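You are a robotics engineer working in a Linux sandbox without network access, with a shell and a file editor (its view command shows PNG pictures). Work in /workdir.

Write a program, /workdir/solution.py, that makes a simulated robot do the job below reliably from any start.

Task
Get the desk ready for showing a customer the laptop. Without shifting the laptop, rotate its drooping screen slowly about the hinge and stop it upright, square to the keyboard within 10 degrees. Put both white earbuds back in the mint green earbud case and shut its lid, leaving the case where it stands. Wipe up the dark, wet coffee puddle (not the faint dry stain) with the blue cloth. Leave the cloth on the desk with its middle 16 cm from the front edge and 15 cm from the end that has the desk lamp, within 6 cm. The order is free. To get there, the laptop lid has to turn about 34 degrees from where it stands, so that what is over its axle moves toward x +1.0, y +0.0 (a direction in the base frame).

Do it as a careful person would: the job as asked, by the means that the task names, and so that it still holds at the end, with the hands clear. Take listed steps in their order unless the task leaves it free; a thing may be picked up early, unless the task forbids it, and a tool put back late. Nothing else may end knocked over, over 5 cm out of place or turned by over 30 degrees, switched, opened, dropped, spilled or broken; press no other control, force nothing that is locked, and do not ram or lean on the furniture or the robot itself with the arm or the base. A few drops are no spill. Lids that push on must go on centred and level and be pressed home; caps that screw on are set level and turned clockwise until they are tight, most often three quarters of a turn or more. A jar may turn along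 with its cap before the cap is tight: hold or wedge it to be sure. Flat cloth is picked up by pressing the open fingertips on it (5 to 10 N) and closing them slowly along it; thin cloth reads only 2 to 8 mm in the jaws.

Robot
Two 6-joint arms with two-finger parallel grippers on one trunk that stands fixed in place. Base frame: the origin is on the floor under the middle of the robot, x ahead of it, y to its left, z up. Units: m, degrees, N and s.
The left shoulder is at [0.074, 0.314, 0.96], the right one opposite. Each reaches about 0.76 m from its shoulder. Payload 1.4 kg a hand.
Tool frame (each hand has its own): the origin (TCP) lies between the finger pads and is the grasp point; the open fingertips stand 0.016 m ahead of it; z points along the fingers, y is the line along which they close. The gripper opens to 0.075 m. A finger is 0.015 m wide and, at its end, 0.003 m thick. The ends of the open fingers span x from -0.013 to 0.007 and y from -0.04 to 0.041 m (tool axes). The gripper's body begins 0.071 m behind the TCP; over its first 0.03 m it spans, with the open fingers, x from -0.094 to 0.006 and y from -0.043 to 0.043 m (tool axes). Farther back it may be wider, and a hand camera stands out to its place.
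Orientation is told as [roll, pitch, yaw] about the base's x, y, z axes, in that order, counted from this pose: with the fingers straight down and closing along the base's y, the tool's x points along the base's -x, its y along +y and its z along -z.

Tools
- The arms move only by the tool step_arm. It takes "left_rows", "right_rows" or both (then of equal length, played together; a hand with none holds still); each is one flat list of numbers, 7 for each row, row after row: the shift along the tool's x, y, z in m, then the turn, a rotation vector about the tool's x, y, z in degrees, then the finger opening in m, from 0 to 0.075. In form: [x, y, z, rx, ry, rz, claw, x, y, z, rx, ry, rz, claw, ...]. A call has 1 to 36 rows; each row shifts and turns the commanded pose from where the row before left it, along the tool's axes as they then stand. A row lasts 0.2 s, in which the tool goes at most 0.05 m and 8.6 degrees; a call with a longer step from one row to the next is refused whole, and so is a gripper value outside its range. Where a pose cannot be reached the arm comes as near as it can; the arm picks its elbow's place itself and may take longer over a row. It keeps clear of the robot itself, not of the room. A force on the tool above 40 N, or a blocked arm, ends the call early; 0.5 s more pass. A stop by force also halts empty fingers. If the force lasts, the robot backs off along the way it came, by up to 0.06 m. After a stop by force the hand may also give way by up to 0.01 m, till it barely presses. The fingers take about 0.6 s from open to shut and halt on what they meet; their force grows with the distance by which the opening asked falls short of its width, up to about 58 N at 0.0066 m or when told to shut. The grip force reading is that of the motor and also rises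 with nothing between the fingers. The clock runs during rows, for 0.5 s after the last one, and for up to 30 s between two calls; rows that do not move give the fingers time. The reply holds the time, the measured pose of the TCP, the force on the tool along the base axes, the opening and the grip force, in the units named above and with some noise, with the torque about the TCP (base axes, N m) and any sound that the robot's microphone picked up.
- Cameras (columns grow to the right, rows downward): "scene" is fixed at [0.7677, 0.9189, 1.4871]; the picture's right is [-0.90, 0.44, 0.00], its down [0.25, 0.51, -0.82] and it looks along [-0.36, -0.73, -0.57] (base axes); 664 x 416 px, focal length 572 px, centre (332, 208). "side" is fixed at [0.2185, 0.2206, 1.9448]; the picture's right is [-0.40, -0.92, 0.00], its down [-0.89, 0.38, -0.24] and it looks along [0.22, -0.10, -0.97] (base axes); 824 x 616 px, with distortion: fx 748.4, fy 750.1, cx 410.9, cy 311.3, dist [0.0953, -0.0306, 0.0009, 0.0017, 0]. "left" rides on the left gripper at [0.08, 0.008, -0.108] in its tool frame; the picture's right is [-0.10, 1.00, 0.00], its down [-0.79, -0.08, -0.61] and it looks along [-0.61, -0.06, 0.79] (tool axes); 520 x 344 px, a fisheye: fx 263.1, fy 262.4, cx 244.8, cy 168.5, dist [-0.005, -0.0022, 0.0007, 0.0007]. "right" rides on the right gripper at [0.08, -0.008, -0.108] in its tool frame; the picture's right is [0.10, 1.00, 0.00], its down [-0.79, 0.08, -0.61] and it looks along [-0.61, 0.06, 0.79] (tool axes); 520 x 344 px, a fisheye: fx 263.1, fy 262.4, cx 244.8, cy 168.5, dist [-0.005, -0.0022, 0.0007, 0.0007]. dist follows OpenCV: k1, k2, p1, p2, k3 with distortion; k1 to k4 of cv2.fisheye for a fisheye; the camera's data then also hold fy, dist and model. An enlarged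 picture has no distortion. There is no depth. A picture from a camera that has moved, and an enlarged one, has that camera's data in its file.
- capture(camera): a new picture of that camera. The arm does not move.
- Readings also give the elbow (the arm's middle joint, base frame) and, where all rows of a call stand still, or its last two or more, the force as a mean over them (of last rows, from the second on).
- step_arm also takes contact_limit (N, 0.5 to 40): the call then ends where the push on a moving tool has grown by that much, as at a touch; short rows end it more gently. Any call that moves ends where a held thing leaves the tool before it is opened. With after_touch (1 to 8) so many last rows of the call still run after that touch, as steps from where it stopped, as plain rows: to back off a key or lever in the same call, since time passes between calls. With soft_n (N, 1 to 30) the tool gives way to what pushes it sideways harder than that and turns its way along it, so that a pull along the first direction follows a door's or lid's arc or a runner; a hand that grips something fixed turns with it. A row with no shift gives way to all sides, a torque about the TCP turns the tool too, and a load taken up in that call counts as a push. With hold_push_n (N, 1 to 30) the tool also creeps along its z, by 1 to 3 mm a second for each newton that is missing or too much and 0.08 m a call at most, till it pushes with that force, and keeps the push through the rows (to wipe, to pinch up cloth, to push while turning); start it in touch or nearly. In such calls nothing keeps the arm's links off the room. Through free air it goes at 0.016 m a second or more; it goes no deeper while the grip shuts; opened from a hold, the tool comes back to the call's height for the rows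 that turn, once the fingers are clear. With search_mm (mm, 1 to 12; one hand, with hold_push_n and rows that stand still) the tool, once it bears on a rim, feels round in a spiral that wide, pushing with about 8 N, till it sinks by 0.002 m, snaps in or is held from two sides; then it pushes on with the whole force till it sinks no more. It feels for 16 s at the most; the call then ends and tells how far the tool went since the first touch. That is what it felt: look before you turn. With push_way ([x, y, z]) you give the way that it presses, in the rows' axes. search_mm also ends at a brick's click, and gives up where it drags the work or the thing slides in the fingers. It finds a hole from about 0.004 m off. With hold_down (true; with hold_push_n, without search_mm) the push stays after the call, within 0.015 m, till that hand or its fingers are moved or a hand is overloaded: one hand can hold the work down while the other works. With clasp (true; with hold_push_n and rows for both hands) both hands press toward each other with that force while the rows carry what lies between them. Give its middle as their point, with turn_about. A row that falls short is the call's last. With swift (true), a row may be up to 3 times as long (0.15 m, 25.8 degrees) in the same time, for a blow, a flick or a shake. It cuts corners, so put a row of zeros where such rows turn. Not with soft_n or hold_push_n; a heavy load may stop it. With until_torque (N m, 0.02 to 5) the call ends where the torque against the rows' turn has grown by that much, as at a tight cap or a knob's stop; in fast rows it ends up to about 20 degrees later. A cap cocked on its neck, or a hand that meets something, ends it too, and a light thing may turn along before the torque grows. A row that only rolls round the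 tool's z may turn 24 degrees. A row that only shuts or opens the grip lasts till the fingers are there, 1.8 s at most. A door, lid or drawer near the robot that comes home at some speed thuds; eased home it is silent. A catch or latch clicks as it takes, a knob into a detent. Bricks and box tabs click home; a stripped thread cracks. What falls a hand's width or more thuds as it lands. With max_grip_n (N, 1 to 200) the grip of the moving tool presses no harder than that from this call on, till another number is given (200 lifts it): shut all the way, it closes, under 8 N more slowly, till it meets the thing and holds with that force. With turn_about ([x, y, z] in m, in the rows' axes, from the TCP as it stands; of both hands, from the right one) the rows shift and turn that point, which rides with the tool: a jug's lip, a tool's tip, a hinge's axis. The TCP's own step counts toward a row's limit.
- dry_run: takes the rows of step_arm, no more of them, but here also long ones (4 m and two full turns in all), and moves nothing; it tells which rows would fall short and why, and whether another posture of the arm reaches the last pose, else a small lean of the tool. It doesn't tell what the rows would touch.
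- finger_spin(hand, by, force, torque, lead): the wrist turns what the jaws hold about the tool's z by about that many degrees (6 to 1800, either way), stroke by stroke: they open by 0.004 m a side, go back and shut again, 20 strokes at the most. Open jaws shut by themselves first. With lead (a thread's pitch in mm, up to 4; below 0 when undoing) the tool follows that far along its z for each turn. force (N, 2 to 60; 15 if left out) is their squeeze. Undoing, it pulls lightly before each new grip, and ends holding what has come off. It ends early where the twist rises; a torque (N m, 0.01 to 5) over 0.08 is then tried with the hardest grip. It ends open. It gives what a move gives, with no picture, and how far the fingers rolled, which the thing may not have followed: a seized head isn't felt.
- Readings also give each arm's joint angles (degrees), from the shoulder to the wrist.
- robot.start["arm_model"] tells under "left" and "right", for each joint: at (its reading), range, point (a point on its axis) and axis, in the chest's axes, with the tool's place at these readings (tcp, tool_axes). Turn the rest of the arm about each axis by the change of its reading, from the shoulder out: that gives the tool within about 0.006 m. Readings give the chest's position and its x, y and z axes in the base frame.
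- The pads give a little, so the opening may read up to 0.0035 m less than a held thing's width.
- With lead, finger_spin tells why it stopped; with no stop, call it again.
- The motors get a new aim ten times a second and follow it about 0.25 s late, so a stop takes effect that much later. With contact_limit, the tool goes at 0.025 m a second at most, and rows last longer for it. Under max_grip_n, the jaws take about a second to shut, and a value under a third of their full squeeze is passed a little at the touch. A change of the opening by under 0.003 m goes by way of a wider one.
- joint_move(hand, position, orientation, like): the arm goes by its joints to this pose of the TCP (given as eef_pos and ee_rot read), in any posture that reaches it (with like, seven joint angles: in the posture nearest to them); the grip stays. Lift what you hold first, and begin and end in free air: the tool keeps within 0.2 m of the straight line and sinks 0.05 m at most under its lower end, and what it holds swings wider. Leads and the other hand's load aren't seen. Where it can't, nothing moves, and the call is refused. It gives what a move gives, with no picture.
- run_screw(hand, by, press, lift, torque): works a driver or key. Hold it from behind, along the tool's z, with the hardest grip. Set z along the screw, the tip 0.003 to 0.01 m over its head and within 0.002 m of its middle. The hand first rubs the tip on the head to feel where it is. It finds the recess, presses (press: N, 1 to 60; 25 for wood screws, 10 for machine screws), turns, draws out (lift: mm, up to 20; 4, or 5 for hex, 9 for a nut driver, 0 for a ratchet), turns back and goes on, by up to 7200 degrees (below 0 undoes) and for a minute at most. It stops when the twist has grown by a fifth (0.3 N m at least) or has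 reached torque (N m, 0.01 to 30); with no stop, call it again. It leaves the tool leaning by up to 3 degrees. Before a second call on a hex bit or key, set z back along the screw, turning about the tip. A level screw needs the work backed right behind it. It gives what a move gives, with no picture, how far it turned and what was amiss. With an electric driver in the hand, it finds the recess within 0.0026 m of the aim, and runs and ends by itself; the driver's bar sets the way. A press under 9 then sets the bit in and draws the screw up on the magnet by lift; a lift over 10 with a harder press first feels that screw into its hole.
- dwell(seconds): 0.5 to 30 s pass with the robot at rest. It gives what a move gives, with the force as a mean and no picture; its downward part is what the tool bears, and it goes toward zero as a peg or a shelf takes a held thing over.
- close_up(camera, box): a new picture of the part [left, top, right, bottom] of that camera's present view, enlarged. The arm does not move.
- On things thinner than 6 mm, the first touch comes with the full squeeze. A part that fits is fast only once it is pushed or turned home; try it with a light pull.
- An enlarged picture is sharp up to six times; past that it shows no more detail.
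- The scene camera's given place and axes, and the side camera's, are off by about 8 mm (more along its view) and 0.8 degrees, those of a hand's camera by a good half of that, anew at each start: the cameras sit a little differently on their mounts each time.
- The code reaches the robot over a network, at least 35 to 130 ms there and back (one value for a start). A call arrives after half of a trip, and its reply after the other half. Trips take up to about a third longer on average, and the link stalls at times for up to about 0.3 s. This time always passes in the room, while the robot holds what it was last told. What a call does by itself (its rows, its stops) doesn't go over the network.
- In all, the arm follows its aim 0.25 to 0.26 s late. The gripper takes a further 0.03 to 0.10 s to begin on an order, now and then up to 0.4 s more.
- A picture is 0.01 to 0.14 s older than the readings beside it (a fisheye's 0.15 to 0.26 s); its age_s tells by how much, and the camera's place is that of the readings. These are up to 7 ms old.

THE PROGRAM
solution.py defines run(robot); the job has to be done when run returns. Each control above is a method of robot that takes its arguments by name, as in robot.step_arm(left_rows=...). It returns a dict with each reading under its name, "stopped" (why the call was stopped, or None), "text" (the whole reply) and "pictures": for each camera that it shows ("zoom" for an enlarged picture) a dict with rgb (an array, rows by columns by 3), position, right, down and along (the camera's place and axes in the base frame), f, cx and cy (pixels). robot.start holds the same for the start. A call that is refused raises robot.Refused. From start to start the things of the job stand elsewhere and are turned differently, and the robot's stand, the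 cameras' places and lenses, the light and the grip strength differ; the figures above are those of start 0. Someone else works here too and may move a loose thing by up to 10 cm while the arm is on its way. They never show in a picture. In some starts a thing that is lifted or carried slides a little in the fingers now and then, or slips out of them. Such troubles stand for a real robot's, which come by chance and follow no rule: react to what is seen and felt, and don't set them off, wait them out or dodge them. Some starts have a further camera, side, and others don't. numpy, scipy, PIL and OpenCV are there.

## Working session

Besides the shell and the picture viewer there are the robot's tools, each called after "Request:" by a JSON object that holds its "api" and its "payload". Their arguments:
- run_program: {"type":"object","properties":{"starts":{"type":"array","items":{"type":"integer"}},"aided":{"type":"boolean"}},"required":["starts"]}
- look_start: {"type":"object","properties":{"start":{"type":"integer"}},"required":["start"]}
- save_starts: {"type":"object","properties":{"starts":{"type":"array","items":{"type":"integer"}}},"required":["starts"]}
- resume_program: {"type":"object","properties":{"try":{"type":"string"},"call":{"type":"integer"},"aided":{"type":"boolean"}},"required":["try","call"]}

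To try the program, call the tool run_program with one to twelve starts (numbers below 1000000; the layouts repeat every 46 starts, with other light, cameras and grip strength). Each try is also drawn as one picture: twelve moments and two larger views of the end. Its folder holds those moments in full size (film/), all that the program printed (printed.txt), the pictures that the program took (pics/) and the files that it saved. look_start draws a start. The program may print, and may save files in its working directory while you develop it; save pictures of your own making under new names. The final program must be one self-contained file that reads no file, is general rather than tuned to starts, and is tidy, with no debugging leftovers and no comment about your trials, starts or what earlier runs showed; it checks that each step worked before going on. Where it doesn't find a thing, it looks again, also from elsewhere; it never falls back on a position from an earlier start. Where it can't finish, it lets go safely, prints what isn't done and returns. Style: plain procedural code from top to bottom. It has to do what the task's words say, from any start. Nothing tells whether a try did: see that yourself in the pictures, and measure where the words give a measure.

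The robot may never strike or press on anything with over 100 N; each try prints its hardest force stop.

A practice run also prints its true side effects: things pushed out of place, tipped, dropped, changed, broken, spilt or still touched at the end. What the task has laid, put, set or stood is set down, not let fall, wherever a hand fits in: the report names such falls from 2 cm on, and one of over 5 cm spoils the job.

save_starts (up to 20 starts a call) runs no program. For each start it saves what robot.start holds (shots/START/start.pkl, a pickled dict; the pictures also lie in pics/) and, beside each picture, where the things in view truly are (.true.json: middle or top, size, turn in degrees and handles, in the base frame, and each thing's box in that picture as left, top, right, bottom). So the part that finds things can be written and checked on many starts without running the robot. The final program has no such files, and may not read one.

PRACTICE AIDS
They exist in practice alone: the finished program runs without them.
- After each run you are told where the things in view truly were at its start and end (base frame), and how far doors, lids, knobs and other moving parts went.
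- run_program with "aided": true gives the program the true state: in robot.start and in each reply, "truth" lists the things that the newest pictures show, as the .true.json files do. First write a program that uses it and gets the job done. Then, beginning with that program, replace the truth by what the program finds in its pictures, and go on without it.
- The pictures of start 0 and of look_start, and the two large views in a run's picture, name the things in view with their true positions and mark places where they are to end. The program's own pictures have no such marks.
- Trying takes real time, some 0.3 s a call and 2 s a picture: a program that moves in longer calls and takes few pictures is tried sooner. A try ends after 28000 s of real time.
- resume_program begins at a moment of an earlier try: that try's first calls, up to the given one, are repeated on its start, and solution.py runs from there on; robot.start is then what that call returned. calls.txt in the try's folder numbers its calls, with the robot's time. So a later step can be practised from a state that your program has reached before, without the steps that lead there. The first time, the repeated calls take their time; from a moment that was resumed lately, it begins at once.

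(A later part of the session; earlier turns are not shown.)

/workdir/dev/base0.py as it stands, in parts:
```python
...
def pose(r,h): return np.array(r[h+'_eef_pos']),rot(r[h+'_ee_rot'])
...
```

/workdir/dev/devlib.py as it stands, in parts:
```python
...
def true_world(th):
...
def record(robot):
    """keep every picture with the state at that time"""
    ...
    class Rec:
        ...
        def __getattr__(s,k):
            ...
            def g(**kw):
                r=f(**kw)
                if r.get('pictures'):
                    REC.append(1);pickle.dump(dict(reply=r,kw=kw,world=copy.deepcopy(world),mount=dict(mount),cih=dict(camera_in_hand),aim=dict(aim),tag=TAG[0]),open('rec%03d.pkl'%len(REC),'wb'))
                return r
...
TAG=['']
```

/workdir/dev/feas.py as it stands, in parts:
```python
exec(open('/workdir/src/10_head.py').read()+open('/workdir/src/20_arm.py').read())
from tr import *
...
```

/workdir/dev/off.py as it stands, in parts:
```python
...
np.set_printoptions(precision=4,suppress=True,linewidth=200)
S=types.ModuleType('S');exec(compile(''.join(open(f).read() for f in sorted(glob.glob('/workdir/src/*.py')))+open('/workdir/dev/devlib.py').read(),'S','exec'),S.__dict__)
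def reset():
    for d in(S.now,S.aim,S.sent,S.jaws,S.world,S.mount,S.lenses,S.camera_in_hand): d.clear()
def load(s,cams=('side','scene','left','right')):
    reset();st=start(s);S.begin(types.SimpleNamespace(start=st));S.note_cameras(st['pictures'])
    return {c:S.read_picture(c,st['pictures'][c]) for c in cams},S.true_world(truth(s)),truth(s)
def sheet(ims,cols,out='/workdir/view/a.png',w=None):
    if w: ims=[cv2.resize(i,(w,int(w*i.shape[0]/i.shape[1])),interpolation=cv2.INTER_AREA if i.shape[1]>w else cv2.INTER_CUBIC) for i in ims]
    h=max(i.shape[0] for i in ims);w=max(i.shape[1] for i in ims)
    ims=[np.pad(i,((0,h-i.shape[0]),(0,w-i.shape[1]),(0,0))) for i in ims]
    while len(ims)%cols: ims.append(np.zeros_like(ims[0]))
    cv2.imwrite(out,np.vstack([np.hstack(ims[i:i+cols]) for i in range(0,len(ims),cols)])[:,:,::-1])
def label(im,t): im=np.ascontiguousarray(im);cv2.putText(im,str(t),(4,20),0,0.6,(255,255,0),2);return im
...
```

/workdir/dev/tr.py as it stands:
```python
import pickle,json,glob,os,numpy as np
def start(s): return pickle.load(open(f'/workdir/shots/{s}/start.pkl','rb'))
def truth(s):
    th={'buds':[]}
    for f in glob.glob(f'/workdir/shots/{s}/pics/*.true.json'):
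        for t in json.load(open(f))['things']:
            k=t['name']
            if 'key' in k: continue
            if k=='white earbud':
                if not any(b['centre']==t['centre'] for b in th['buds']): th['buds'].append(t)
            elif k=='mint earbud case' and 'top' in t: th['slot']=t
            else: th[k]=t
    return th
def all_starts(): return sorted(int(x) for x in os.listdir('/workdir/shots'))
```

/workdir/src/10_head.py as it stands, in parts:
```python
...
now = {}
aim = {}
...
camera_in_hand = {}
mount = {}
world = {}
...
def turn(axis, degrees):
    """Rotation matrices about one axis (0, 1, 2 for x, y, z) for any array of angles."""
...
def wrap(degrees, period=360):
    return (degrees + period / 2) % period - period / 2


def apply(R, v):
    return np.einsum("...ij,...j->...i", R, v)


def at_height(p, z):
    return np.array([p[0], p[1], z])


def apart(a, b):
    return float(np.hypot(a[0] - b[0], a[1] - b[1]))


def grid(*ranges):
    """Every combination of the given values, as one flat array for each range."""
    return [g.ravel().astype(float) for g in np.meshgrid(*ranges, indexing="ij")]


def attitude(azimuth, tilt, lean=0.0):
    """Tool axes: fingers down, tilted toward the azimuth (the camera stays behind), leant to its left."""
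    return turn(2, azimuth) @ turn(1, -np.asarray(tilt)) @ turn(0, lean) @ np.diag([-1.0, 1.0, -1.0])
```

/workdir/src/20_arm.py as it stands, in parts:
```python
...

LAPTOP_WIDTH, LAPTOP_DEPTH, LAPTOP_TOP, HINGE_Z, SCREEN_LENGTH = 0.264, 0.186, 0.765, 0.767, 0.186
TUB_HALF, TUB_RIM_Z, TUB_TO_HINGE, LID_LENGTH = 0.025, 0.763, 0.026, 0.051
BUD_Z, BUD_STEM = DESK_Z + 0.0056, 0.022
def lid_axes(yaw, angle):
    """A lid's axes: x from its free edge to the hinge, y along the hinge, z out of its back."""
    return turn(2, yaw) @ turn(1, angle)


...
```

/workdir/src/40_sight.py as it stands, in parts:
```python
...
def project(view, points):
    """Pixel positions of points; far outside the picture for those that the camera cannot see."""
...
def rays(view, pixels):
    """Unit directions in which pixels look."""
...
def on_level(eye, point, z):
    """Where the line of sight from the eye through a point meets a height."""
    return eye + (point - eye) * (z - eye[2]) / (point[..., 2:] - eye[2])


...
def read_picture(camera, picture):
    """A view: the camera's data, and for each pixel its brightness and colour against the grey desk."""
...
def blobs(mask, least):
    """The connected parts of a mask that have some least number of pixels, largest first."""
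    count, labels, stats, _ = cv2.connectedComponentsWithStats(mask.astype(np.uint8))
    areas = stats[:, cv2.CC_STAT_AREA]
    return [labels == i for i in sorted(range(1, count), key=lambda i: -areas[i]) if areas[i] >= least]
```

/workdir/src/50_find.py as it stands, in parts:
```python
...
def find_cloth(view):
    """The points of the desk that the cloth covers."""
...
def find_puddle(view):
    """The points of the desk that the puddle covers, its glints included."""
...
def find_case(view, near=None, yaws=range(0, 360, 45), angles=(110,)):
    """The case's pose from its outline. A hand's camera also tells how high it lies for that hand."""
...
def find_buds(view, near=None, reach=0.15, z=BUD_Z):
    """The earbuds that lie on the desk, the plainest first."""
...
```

```bash
cd /workdir; cat >> dev/off.py <<'E'
def rec(path):
    """state and view of one recorded picture"""
    d=pickle.load(open(path,'rb'));reset();S.now.update(d['reply']);S.world.update(d['world']);S.mount.update(d['mount']);S.camera_in_hand.update(d['cih']);S.aim.update(d['aim'])
    cam=d['kw']['camera'];pic=d['reply']['pictures'];pic=pic.get('zoom',pic.get(cam))
    return S.read_picture(cam,pic),d
def run_truth(folder):
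    return S.true_world(truth(int(folder.rstrip('/').split('start')[-1])%46))
E
ls runs/015_start10 | head -30; cd dev; cat > t7.py <<'E'
from off import *
ims=[]
for s in (10,42,3):
    for i in (2,5,3,6):
        v,d=rec(f'../runs/015_start{s}/rec{i:03d}.pkl');ims.append(label(v['rgb'].copy(),f"{s} {v['camera']} {d['tag']}"))
sheet(ims,4,w=400)
E
python3 t7.py
```

```text
calls.txt
film
film.png
pics
printed.txt
rec001.pkl
rec002.pkl
rec003.pkl
rec004.pkl
rec005.pkl
rec006.pkl
rec007.pkl
rec008.pkl
solution.py
start.pklTraceback (most recent call last):
  File "/workdir/dev/t7.py", line 5, in <module>
    v,d=rec(f'../runs/015_start{s}/rec{i:03d}.pkl');ims.append(label(v['rgb'].copy(),f"{s} {v['camera']} {d['tag']}"))
        ~~~^^^^^^^^^^^^^^^^^^^^^^^^^^^^^^^^^^^^^^^^
  File "/workdir/dev/off.py", line 25, in rec
    return S.read_picture(cam,pic),d
           ~~~~~~~~~~~~~~^^^^^^^^^
  File "S", line 409, in read_picture
  File "S", line 208, in measured
KeyError: 'left_ee_rot'
```

View /workdir/view/a.png

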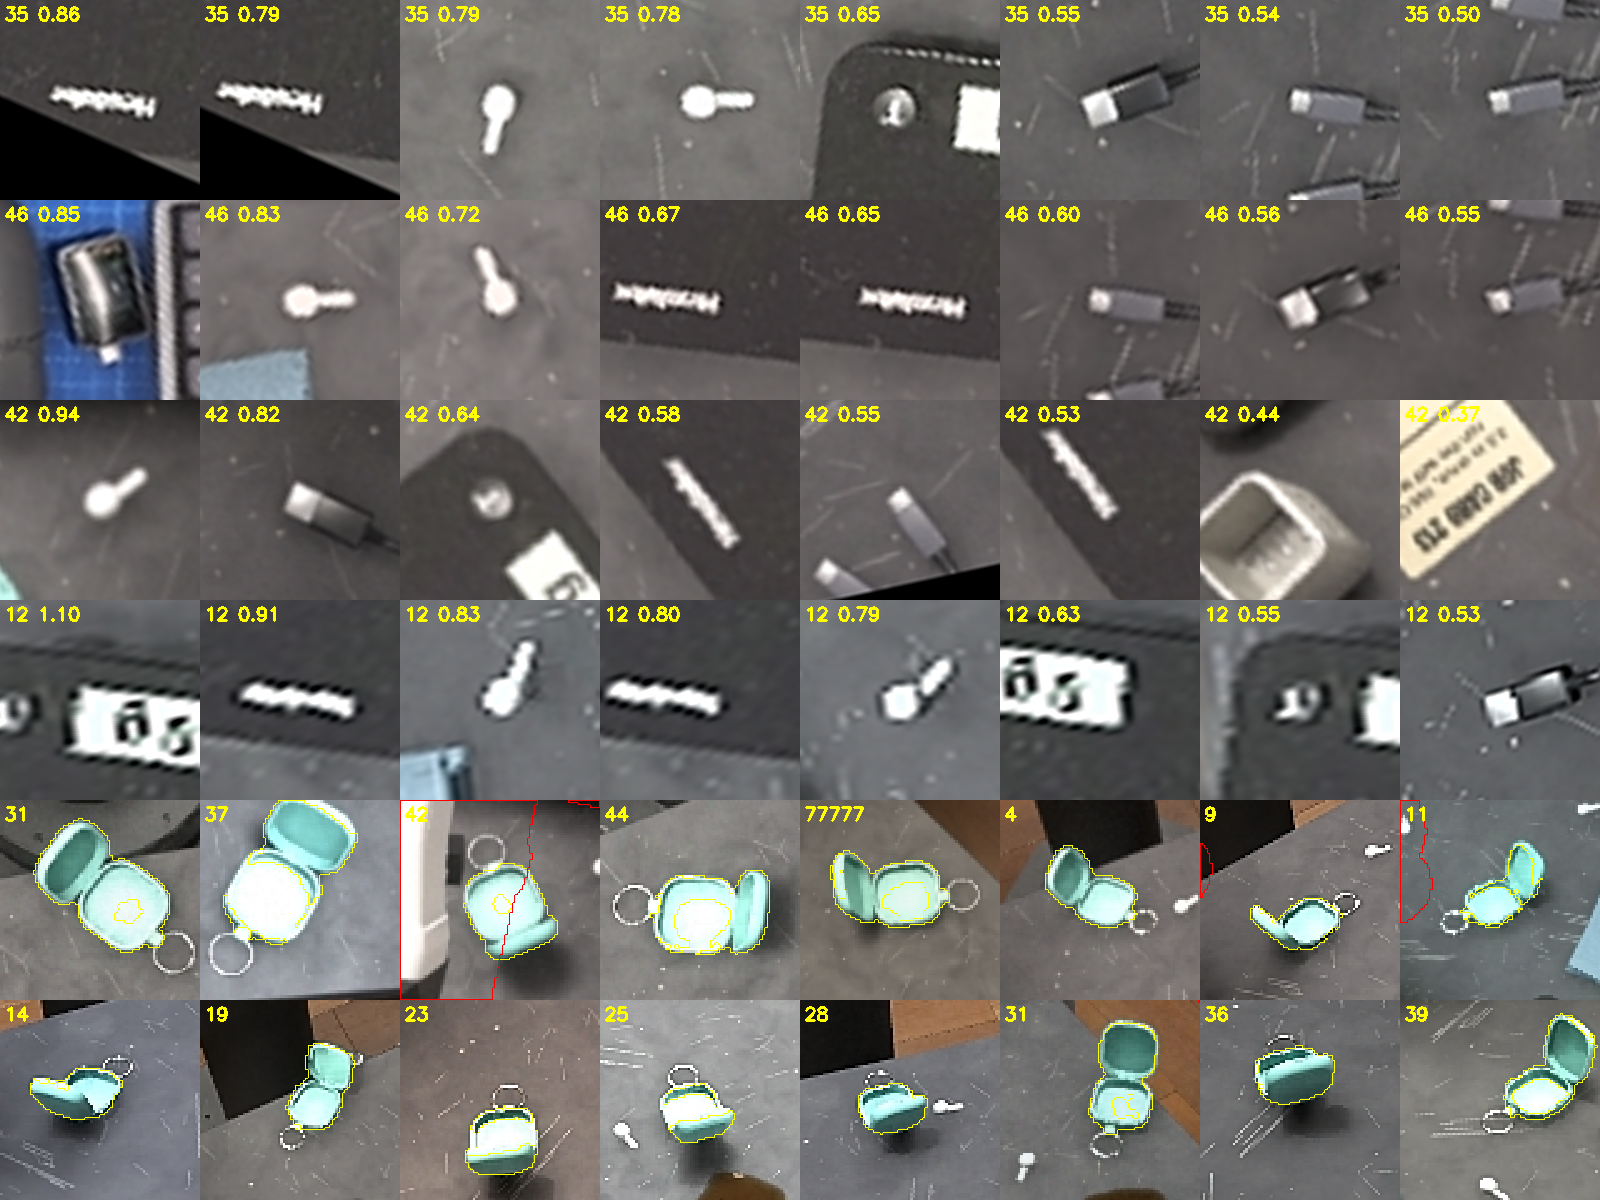

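```bash
cd /workdir/dev; python3 -c "
from off import *
d=pickle.load(open('../runs/015_start10/rec002.pkl','rb'));print(d['reply'].keys(),d['reply']['text'][:300],d['reply']['pictures']['left'].keys(),d['reply']['stopped'])"
python3 - <<'E'
import re
s=open('devlib.py').read()
s=s.replace("dict(reply=r,kw=kw,","dict(reply=r,now={k:v for k,v in now.items() if k!='pictures'},kw=kw,")
open('devlib.py','w').write(s)
s=open('off.py').read()
s=s.replace("reset();S.now.update(d['reply']);","reset();S.now.update(d.get('now') or fake_now(d));S.now.update(d['reply']);")
s+='''def fake_now(d):
    n={}
    for h in S.HANDS:
        p,R=d['aim'][h];c=d['reply']['pictures'].get(h)
        if c: R=np.column_stack([c[k] for k in('right','down','along')])@d['cih'][h][1].T;p=c['position']-R@d['cih'][h][0]
        n[h+'_eef_pos']=p;n[h+'_ee_rot']=S.Rotation.from_matrix(R@S.attitude(0,0)).as_euler('xyz',degrees=True);n[h+'_gripper_width']=0.075
    return n
'''
open('off.py','w').write(s)
E
python3 t7.py
```

```text
dict_keys(['stopped', 'text', 'taken', 'truth', 'pictures']) taken dict_keys(['position', 'right', 'down', 'along', 'f', 'cx', 'cy', 'fy', 'dist', 'model', 'age_s', 'rgb']) None
```

View /workdir/view/a.png

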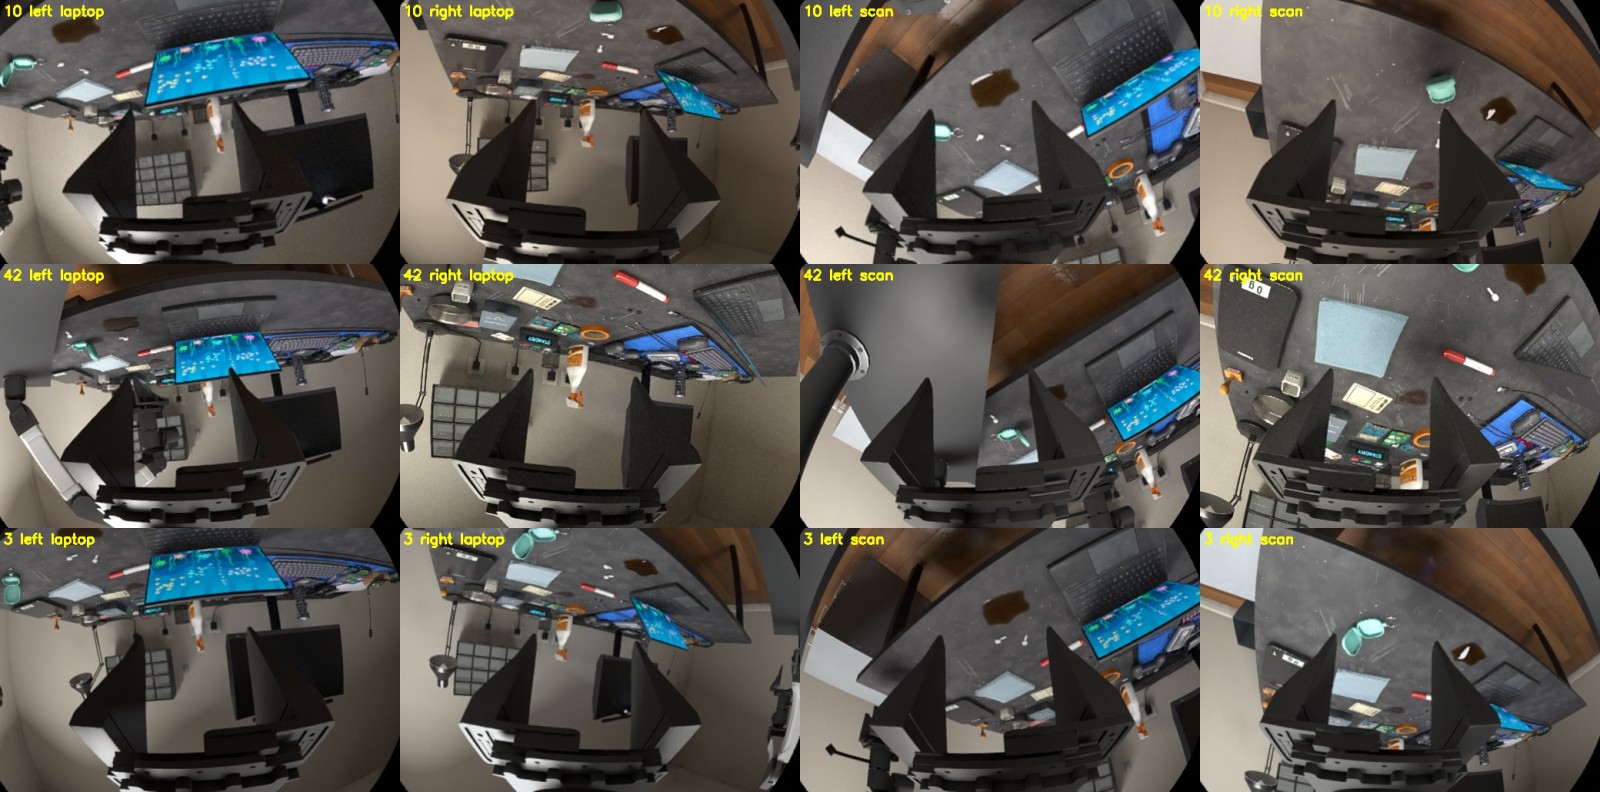

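```bash
cd /workdir
cat >> src/50_find.py <<'E'


def is_display(level, red, blue):
    return (red < -0.5) & (blue < -0.62 * red) & (level > 0.55)


def display_misfit(pose, view, outline):
    """By how many pixels some lines of sight miss the display's edge. The pose holds the hinge's x, y and yaw,
    the lid's angle, and the errors of the camera's pitch and roll."""
    corners = at_height(pose[:2], HINGE_Z) + DISPLAY @ lid_axes(pose[2], pose[3]).T - view["position"]
    normals = np.cross(corners, np.roll(corners, -1, 0))
    normals *= -np.sign(normals @ corners.mean(0))[:, None] / np.linalg.norm(normals, axis=1, keepdims=True)
    error = Rotation.from_rotvec(turn(2, pose[2]) @ [pose[4], pose[5], 0], degrees=True)
    return (error.apply(outline) @ normals.T).max(1) * view["f"]


def find_laptop(view):
    """The laptop's hinge and the angle of its lid, from the outline of the lit display."""
    level, red, blue, clear = np.moveaxis(view["layers"], -1, 0)
    lit = ndimage.binary_opening(is_display(level, red, blue) & (clear > 0), iterations=2)
    for blob in blobs(ndimage.binary_closing(lit, iterations=2), 1200)[:1]:
        pixels = cv2.findContours(blob.astype(np.uint8), cv2.RETR_EXTERNAL, cv2.CHAIN_APPROX_NONE)[0][0][::2, 0]
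        sights = rays(view, pixels)
        flat = sights @ view["axes"]
        flat = (flat[:, :2] / flat[:, 2:] * view["f"]).astype(np.float32)
        hull = cv2.convexHull(flat)
        inset = np.array([cv2.pointPolygonTest(hull, (float(u), float(v)), True) for u, v in flat])
        free = cv2.erode(clear, np.ones((7, 7)), borderValue=0)[pixels[:, 1], pixels[:, 0]] > 0
        outline, fits = sights[free & (inset < 2.5)], []
        middle = on_level(view["position"], view["position"] + sights.mean(0), HINGE_Z + 0.085)
        for twist, angle in itertools.product((-25, 0, 25), (55, 90)):
            yaw = world["desk"]["yaw"] + twist
            guess = np.array([*(middle - lid_axes(yaw, angle) @ DISPLAY.mean(0))[:2], yaw, angle, 0, 0])
            fits.append(least_squares(lambda x: np.append(display_misfit(x, view, outline) + 0.5, 0.7 * x[4:]), guess,
                                      x_scale=[0.005, 0.005, 1, 1, 1, 1], loss="cauchy", f_scale=1.0, max_nfev=60))
        fit = min(fits, key=lambda fit: fit.cost)
        if free.mean() > 0.8 and (np.abs(fit.fun[:-2]) < 1.5).sum() > 0.45 * len(pixels):
            return dict(at=at_height(fit.x[:2], HINGE_Z), yaw=fit.x[2], angle=fit.x[3], x=fit.x,outline=outline,blob=blob,good=(np.abs(fit.fun[:-2]) < 1.5).sum()/len(pixels))
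    return None
E
python3 - <<'E'
s=open('/workdir/src/20_arm.py').read()
s=s.replace("TUB_HALF, TUB_RIM_Z","DISPLAY = np.array([(-0.018, -0.126, 0.0), (-0.018, 0.126, 0.0), (-0.18, 0.126, 0.0), (-0.18, -0.126, 0.0)])\nTUB_HALF, TUB_RIM_Z",1)
open('/workdir/src/20_arm.py','w').write(s)
E
cd dev; cat > t7.py <<'E'
from off import *
ims=[];D=[]
for s in (10,42,3):
    W=run_truth(f'x_start{s}')
    for i in (1,2,3,4,5,6):
        v,d=rec(f'../runs/015_start{s}/rec{i:03d}.pkl');L=S.find_laptop(v)
        if L:
            print(s,i,(L['at']-W['laptop']['at'])@S.turn(2,W['laptop']['yaw'])*1e3,L['x'][2:],round(L['good'],2));D.append((v,L,W['laptop']))
            ims.append(label(outline(v['rgb'],L['blob']),f"{s} {v['camera']} {d['tag']}"))
sheet(ims,3)
def res(x):
    S.DISPLAY=np.array([(-x[0],-x[2],0),(-x[0],x[2],0),(-x[1],x[2],0),(-x[1],-x[2],0)]);out=[]
    for k,(v,L,T) in enumerate(D):
        e=x[3+6*k:9+6*k];v=dict(v,position=v['position']+e[3:]*1e-3)
        o=S.Rotation.from_rotvec([0,0,e[2]],degrees=True).apply(L['outline'])
        out+=[S.display_misfit(np.array([*T['at'][:2],T['yaw'],T['angle'],e[0],e[1]]),v,o)+0.5,e[:3]*0.4,e[3:]*0.3]
    return np.concatenate(out)
f=S.least_squares(res,np.r_[0.018,0.18,0.126,np.zeros(6*len(D))],x_scale=np.r_[[0.001]*3,np.ones(6*len(D))],loss='soft_l1');print(f.x[:3],f.x[3:].reshape(-1,6).round(1))
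E
python3 t7.py
```

```text
10 2 [-16.7285  21.2903   0.    ] [ 6.9081 56.3955  4.4086  4.1373] 0.52
10 3 [-38.1767  11.2083   0.    ] [ 7.1722 55.799   1.7749  2.6098] 0.57
10 5 [-57.0896  -4.126    0.    ] [ 5.7549 55.3003  1.625   3.233 ] 0.81
42 2 [-17.3303 -15.4947   0.    ] [-43.1153  56.5025   3.7068   4.5427] 0.56
3 2 [-4.3049 -1.5799  0.    ] [ 0.6112 55.2948  2.7238 -4.8197] 0.51
3 3 [-15.8982  17.6133   0.    ] [ 2.2381 57.2454  0.501  -4.3469] 0.66
3 4 [ 21.8728 -52.0542   0.    ] [-2.5112 56.2598  0.3593 -1.3478] 0.86
3 5 [ 17.7681 -44.3481   0.    ] [-2.4823 56.0207 -1.5174 -2.366 ] 0.69
[0.0108 0.1797 0.1331] [[  4.8   3.7  -5.1  -4.4   9.9   0.1]
 [  2.6   2.4  -6.1  11.   11.7   7.1]
 [  2.5   3.6  -4.5  -2.2   3.9  -2.6]
 [  3.8   4.4   1.2  -3.4   3.6  -0.7]
 [  2.9  -4.6  -0.2 -12.4   0.3   7. ]
 [ -6.8   0.8  -0.4   8.6   2.3  -6.5]
 [  0.8  -1.6   3.2  -1.3   1.3  -1. ]
 [ -1.4  -2.5   3.   -0.1  -0.1   0.5]]
```

View /workdir/view/a.png

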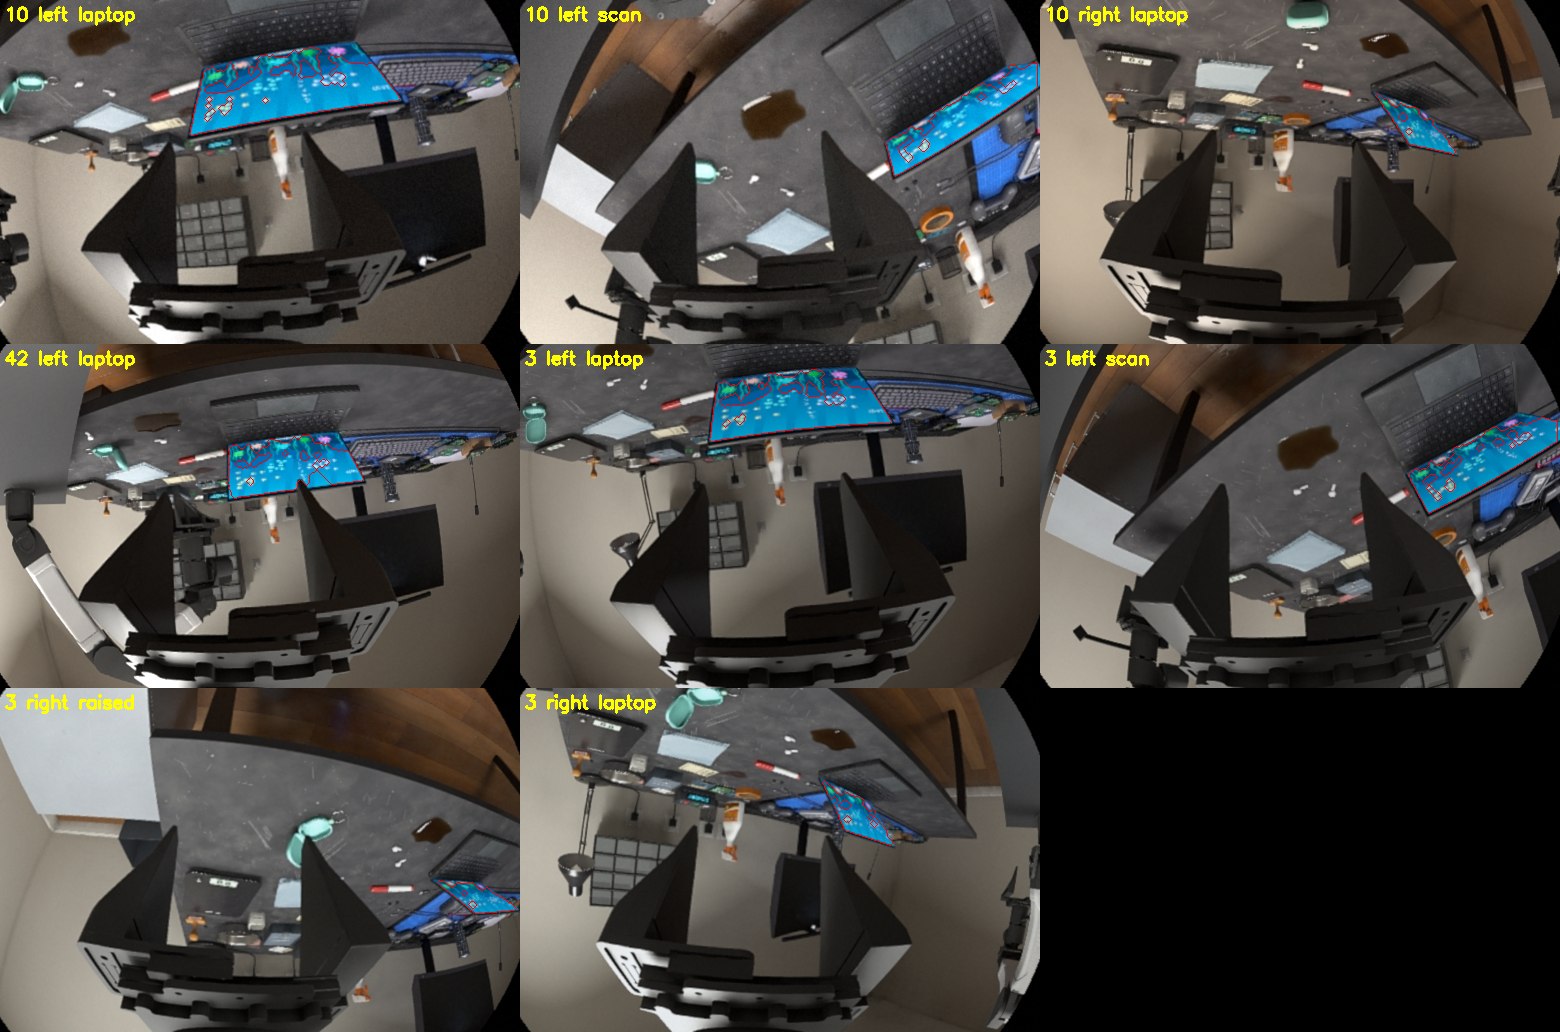

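```bash
cd /workdir/dev; python3 -c "
from off import *
print(truth(10)['laptop lid'])
ims=[]
for s,i,box in((10,2,(180,25,430,145)),(42,2,(200,70,450,190)),(3,2,(180,0,430,120))):
    v,d=rec(f'../runs/015_start{s}/rec{i:03d}.pkl');a,b,c,e=box
    ims.append(cv2.resize(v['rgb'][b:e,a:c],None,fx=3,fy=3,interpolation=cv2.INTER_NEAREST))
    L=v['layers'][b:e,a:c];m=(L[...,1]<-0.5)&(L[...,2]<-0.85*L[...,1])&(L[...,0]>0.3)
    ims.append(cv2.resize(np.dstack([m*255]*3).astype(np.uint8),None,fx=3,fy=3,interpolation=cv2.INTER_NEAREST))
    if s==10:
        for p in((60,220),(66,212),(50,290),(100,300),(120,210),(72,400),(62,395),(90,450),(100,430)): print(p,v['rgb'][p],v['layers'][p][:3])
sheet(ims,2)"
```

```text
{'name': 'laptop lid', 'centre': [0.505, 0.35, 0.844], 'handles': [[0.454, 0.35, 0.919]], 'moves': 'turns', 'axis': [0.0, 1.0, 0.0], 'pivot': [0.554, 0.35, 0.767], 'now': 55.9, 'shut_open': [0.0, 115.0], 'box': [208, 222, 477, 325]}
(60, 220) [22 22 22] [ 0.256  -0.0261  0.0091]
(66, 212) [ 29  82 117] [ 0.8154 -0.6503  0.4369]
(50, 290) [ 75 121 141] [ 1.1861 -0.4064  0.1808]
(100, 300) [  1 162 217] [ 1.3442 -1.2     0.4267]
(120, 210) [ 47 162 209] [ 1.4698 -0.7955  0.336 ]
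(72, 400) [91 88 99] [0.9802 0.0018 0.1219]
(62, 395) [64 62 69] [ 0.6967 -0.0001  0.1085]
(90, 450) [29 26 29] [0.3174 0.0588 0.0961]
(100, 430) [26 25 27] [0.2971 0.004  0.0707]
```

View /workdir/view/a.png

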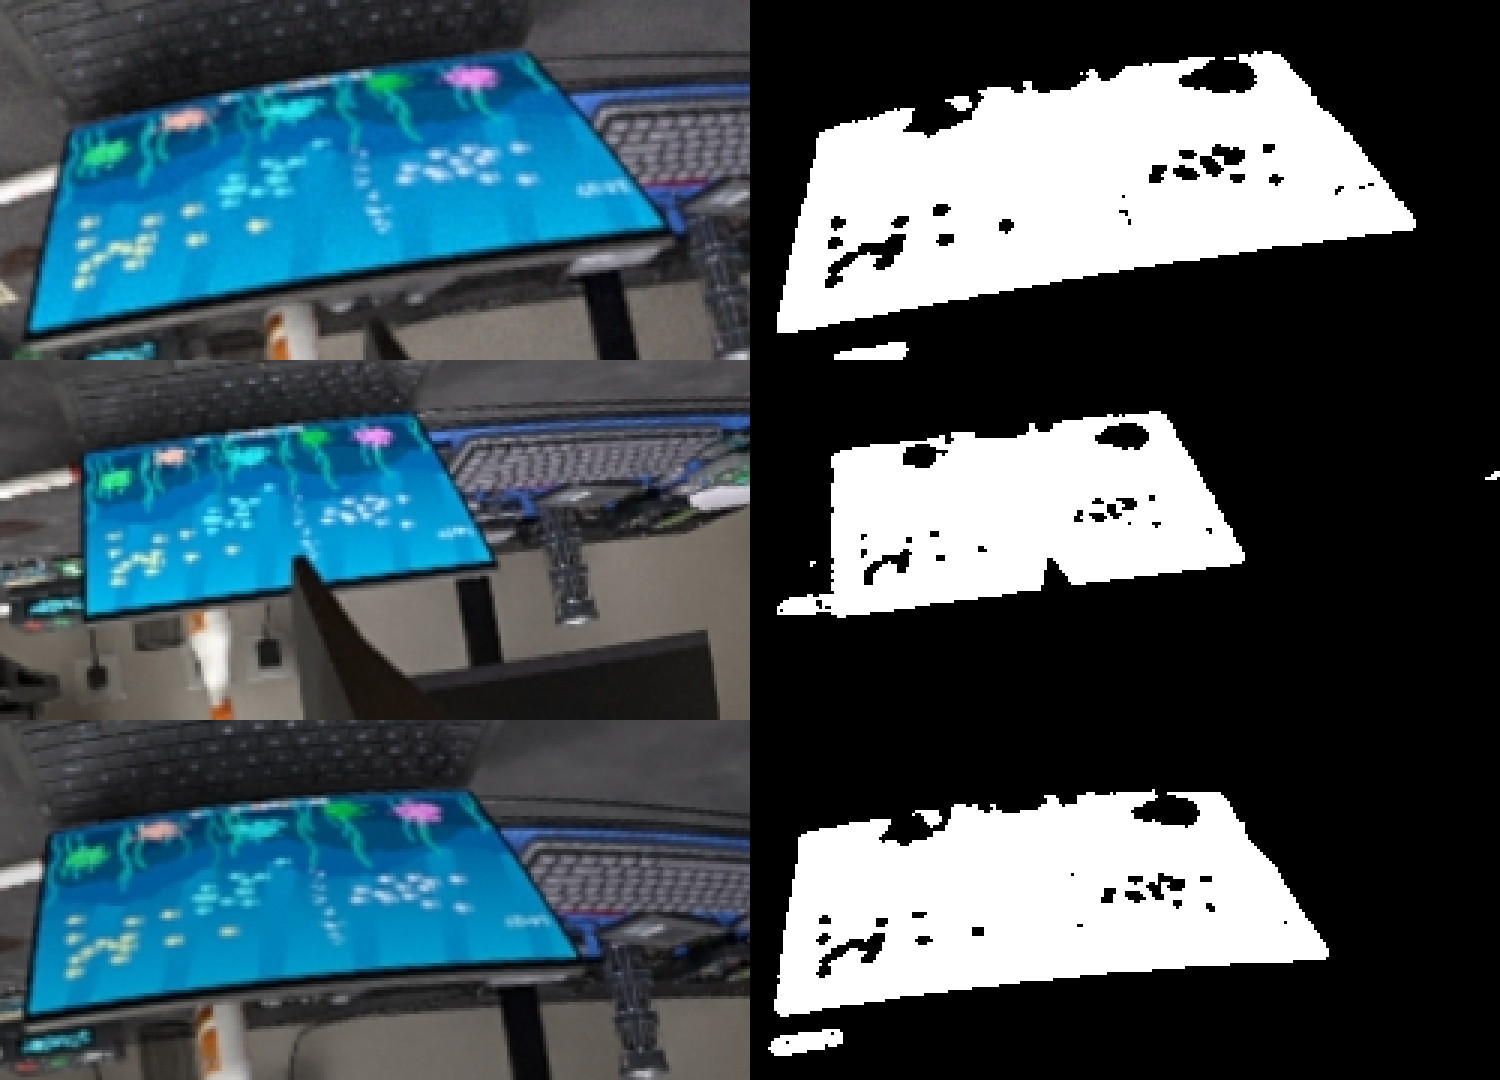

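```bash
cd /workdir; python3 - <<'E'
s=open('/workdir/src/50_find.py').read()
s=s.replace("return (red < -0.5) & (blue < -0.62 * red) & (level > 0.55)","return (red < -0.5) & (blue < -0.85 * red) & (level > 0.35)")
s=s.replace("""    lit = ndimage.binary_opening(is_display(level, red, blue) & (clear > 0), iterations=2)
    for blob in blobs(ndimage.binary_closing(lit, iterations=2), 1200)[:1]:
""","""    lit = ndimage.binary_fill_holes(is_display(level, red, blue) & (clear > 0))
    for core in blobs(ndimage.binary_opening(lit, iterations=6), 1200)[:1]:
        blob = ndimage.binary_dilation(core, iterations=8, mask=ndimage.binary_opening(lit))
""")
open('/workdir/src/50_find.py','w').write(s)
s=open('/workdir/src/20_arm.py').read()
s=s.replace("[(-0.018, -0.126, 0.0), (-0.018, 0.126, 0.0), (-0.18, 0.126, 0.0), (-0.18, -0.126, 0.0)]","[(-0.011, -0.131, 0.0), (-0.011, 0.131, 0.0), (-0.181, 0.131, 0.0), (-0.181, -0.131, 0.0)]")
open('/workdir/src/20_arm.py','w').write(s)
E
cd dev; python3 t7.py; python3 -c "
from off import *
o=[]
for s in all_starts():
    V,W,th=load(s,('left','right'));o.append(sum(int(S.is_display(*np.moveaxis(v['layers'][...,:3],-1,0)).sum()) for v in V.values()))
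print(o)"
```

```text
10 2 [-5.8037 22.8633  0.    ] [ 6.5505 56.2512  4.4092  3.6137] 0.77
10 3 [-20.6879  16.9798   0.    ] [ 7.3099 54.6798  1.7044  1.071 ] 0.71
10 5 [-63.4057  -8.0951   0.    ] [ 4.5417 56.437   2.0666  4.2038] 0.76
42 2 [ -4.0019 -14.252    0.    ] [-44.4902  57.0755   3.6668   4.2302] 0.71
3 2 [ 6.5637 -0.6526  0.    ] [ 0.0194 55.1762  2.8439 -5.1742] 0.77
3 3 [-4.299  22.5101  0.    ] [ 1.7982 56.8508  0.6591 -5.0974] 0.71
3 4 [ 10.855  -59.1327   0.    ] [-3.0875 57.3879  0.7182 -0.3176] 0.81
3 5 [  7.778  -48.3909   0.    ] [-3.725  57.7456 -0.5809 -1.0361] 0.7
[-0.0109  0.1722  0.1352] [[  4.5   4.5  -6.2  -0.4  17.5  -1.4]
 [  2.    3.1  -6.9  16.   16.8   3.7]
 [  2.2   4.4  -5.1  -2.9   2.2  -2.6]
 [  3.7   5.1   0.3   3.4   8.6  -1.1]
 [  2.8  -3.1  -0.1  -4.9   0.    9. ]
 [  0.5  -5.   -2.   -3.7 -13.   -4.9]
 [  0.5  -1.    2.5  -3.1   1.9  -3.3]
 [ -1.5  -1.7   2.4  -0.6  -0.2  -1.5]]
[4335, 5150, 4876, 5127, 4752, 4626, 4144, 7362, 4640, 5119, 3499, 5482, 6308, 4906, 5175, 5385, 5306, 4896, 3925, 4710, 3988, 3683, 4766, 4736, 6550, 3640, 5089, 2403, 5310, 4517, 5406, 5368, 3807, 5375, 3841, 4806, 4310, 4579, 5441, 5787, 4902, 5244, 6564, 4622, 3433, 4620, 4234, 5113, 6892, 7591, 4530, 5055, 5020, 5449, 4073, 4542]
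```

```bash
cd /workdir; python3 - <<'E'
s=open('/workdir/src/50_find.py').read()
s=s.replace(", x=fit.x,outline=outline,blob=blob,good=(np.abs(fit.fun[:-2]) < 1.5).sum()/len(pixels))",")")
open('/workdir/src/50_find.py','w').write(s)
s=open('/workdir/src/20_arm.py').read()
s=s.replace("DISPLAY = np.array([(-0.011, -0.131, 0.0), (-0.011, 0.131, 0.0), (-0.181, 0.131, 0.0), (-0.181, -0.131, 0.0)])","DISPLAY = np.array([(-0.011, -0.133, 0.0), (-0.011, 0.133, 0.0), (-0.177, 0.133, 0.0), (-0.177, -0.133, 0.0)])")
s=s.replace("LAPTOP_WIDTH, LAPTOP_DEPTH, LAPTOP_TOP, HINGE_Z, SCREEN_LENGTH = 0.264, 0.186, 0.765, 0.767, 0.186","LAPTOP_WIDTH, HINGE_Z = 0.275, 0.767")
open('/workdir/src/20_arm.py','w').write(s)
E
cd dev; cat > t8.py <<'E'
from off import *
ims=[]
for s in (10,42,3):
    W=run_truth(f'x_start{s}')
    for i in (7,8):
        v,d=rec(f'../runs/015_start{s}/rec{i:03d}.pkl');ims.append(label(outline(v['rgb'],v['clear']),f"{s} {v['camera']}"))
    for i in (3,6,7,8):
        v,d=rec(f'../runs/015_start{s}/rec{i:03d}.pkl');c=S.find_case(v);b=S.find_buds(v);cl=S.find_cloth(v);pu=S.find_puddle(v)
        print(s,v['camera'],'case',c and ((c['at']-W['case']['at']).round(3),round(S.wrap(c['yaw']-W['case']['yaw'])),round(c['misfit'],1)),'cloth',cl is not None,'puddle',pu is not None,[(round(min(S.apart(x['at'],t['at']) for t in W['buds']),3),round(float(x['likeness']),2),round(float(x['contrast']),2)) for x in b[:4]])
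sheet(ims[::2]+ims[1::2],3,w=540)
E
python3 t8.py
```

```text
10 left case None cloth False puddle True [(0.044, 0.92, 0.73), (0.052, 0.9, 0.66), (0.426, 0.83, 0.32), (0.389, 0.78, 0.3)]
10 right case (array([-0.006,  0.014,  0.002]), 5, np.float64(0.6)) cloth False puddle True []
10 side case (array([-0.005, -0.02 ,  0.   ]), 0, np.float64(1.0)) cloth True puddle True [(0.021, 0.95, 0.79), (0.022, 0.95, 0.8), (0.315, 0.8, 0.58), (0.344, 0.78, 0.61)]
10 scene case (array([ 0.02 , -0.005,  0.   ]), 0, np.float64(1.1)) cloth True puddle True [(0.02, 0.95, 0.85), (0.019, 0.93, 0.89), (0.448, 0.76, 0.74), (0.461, 0.76, 0.7)]
42 left case None cloth False puddle False []
42 right case None cloth False puddle False [(0.013, 0.96, 1.03), (0.415, 0.72, 0.59), (0.539, 0.7, 0.62), (0.342, 0.7, 0.31)]
42 side case (array([-0.001,  0.001, -0.   ]), -2, np.float64(0.7)) cloth True puddle True [(0.002, 0.97, 0.83), (0.002, 0.95, 0.69), (0.247, 0.86, 0.72), (0.342, 0.79, 0.54)]
42 scene case (array([-0.009,  0.019, -0.   ]), -1, np.float64(1.1)) cloth True puddle False [(0.021, 0.93, 0.82), (0.024, 0.93, 0.89), (0.366, 0.82, 0.53), (0.242, 0.79, 0.62)]
3 left case None cloth False puddle True [(0.053, 0.98, 0.83), (0.043, 0.93, 0.81), (0.401, 0.76, 0.66), (0.056, 0.72, 0.49)]
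3 right case (array([ 0.003, -0.015, -0.007]), -3, np.float64(1.2)) cloth False puddle False [(0.442, 0.73, 0.49)]
3 side case (array([-0.002, -0.004,  0.   ]), 0, np.float64(0.8)) cloth True puddle True [(0.005, 0.97, 0.87), (0.004, 0.96, 0.87), (0.493, 0.74, 0.53), (0.427, 0.73, 0.68)]
3 scene case (array([ 0.014,  0.003, -0.   ]), 1, np.float64(1.3)) cloth False puddle True [(0.011, 0.88, 0.83), (0.012, 0.84, 0.89), (0.423, 0.68, 0.62), (0.24, 0.65, 0.82)]
```

View /workdir/view/a.png

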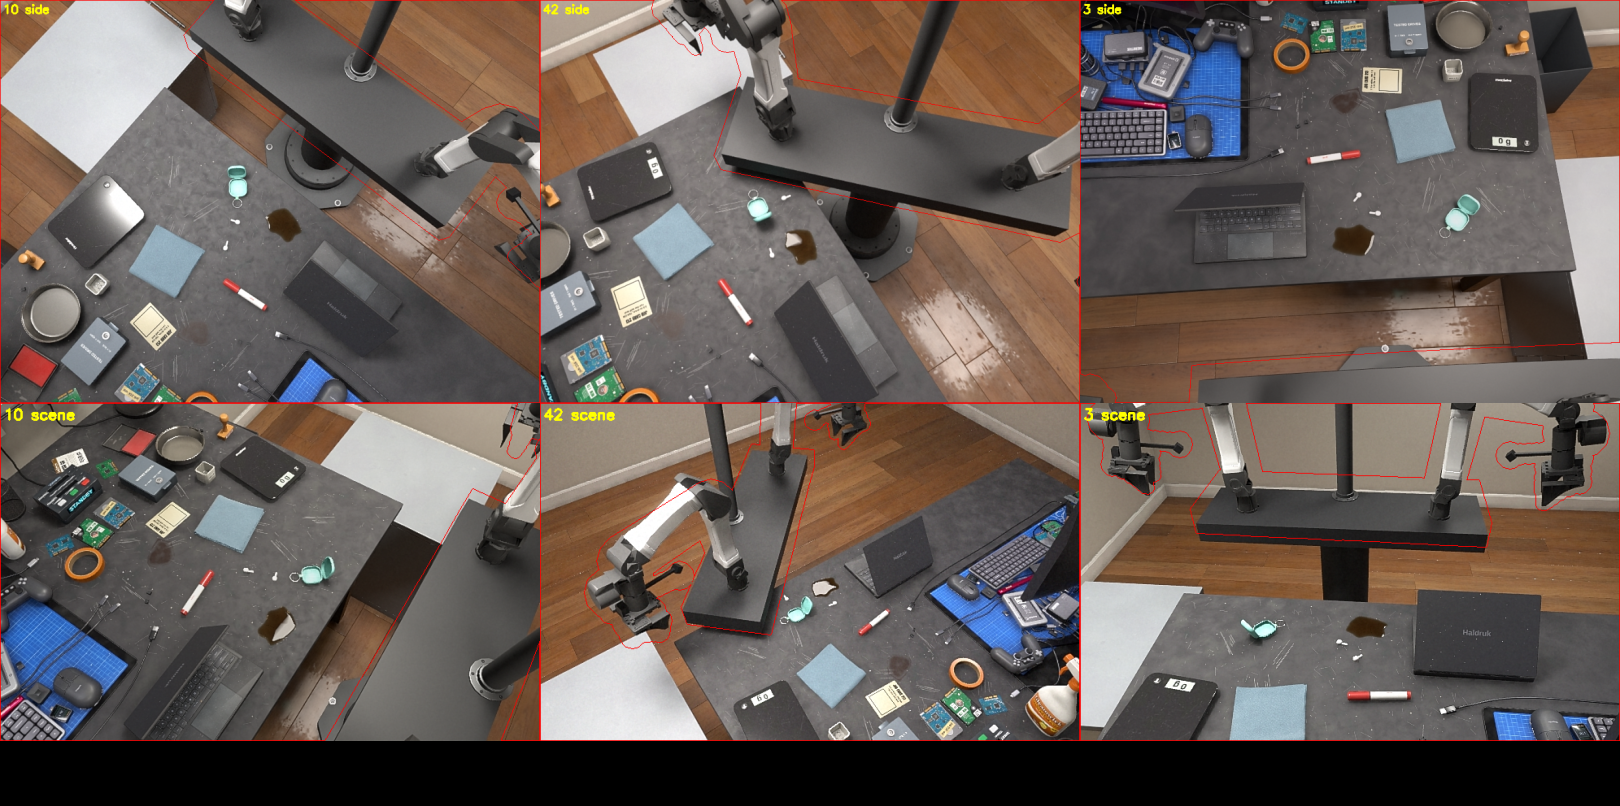

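```bash
cd /workdir/dev; cat > t9.py <<'E'
from off import *
G=[]
for s in all_starts()[:46]:
    V,W,th=load(s,('side','scene'))
    for v in V.values():
        g=np.log(cv2.GaussianBlur(v['rgb'].astype(np.float32),(0,0),2.0)+8)
        m=np.minimum(np.hypot(cv2.Sobel(g,cv2.CV_32F,1,0),cv2.Sobel(g,cv2.CV_32F,0,1)).mean(-1),0.8)
        G.append(({k:v[k] for k in v if k not in('rgb','layers','clear')},m))
def score(P):
    t=0
    for v,m in G:
        px=S.project(v,P).astype(np.float32);t=t+cv2.remap(m,px[...,0],px[...,1],cv2.INTER_LINEAR).mean(-1)
    return t
# long edges: lines along y at (x,z)
x,z=S.grid(np.arange(-0.14,0.24,0.003),np.arange(0.78,0.95,0.003));y=np.linspace(-0.38,0.38,30)
P=np.stack(np.broadcast_arrays(x[:,None],y[None],z[:,None]),-1);sc=score(P).reshape(-1,len(np.arange(0.78,0.95,0.003)))
pk=(sc==S.ndimage.maximum_filter(sc,7));k=np.flatnonzero(pk.ravel());k=k[np.argsort(-sc.ravel()[k])][:7];print(np.c_[x[k],z[k],sc.ravel()[k]])
y,z=S.grid(np.arange(-0.5,-0.34,0.003),np.arange(0.78,0.95,0.003));x=np.linspace(-0.03,0.13,30)
P=np.stack(np.broadcast_arrays(x[None],y[:,None],z[:,None]),-1);sc=score(P).reshape(-1,len(np.arange(0.78,0.95,0.003)))
pk=(sc==S.ndimage.maximum_filter(sc,7));k=np.flatnonzero(pk.ravel());k=k[np.argsort(-sc.ravel()[k])][:4];print(np.c_[y[k],z[k],sc.ravel()[k]])
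E
python3 t9.py
```

```text
[[ 0.169   0.867  37.9244]
 [ 0.169   0.81   35.7927]
 [ 0.136   0.78   30.4179]
 [ 0.208   0.897  25.7731]
 [ 0.217   0.915  25.7199]
 [-0.071   0.873  18.885 ]
 [-0.047   0.9    18.0877]]
[[-0.341   0.912  25.1712]
 [-0.341   0.816  24.179 ]
 [-0.341   0.834  23.8886]
 [-0.341   0.855  23.2465]]
```

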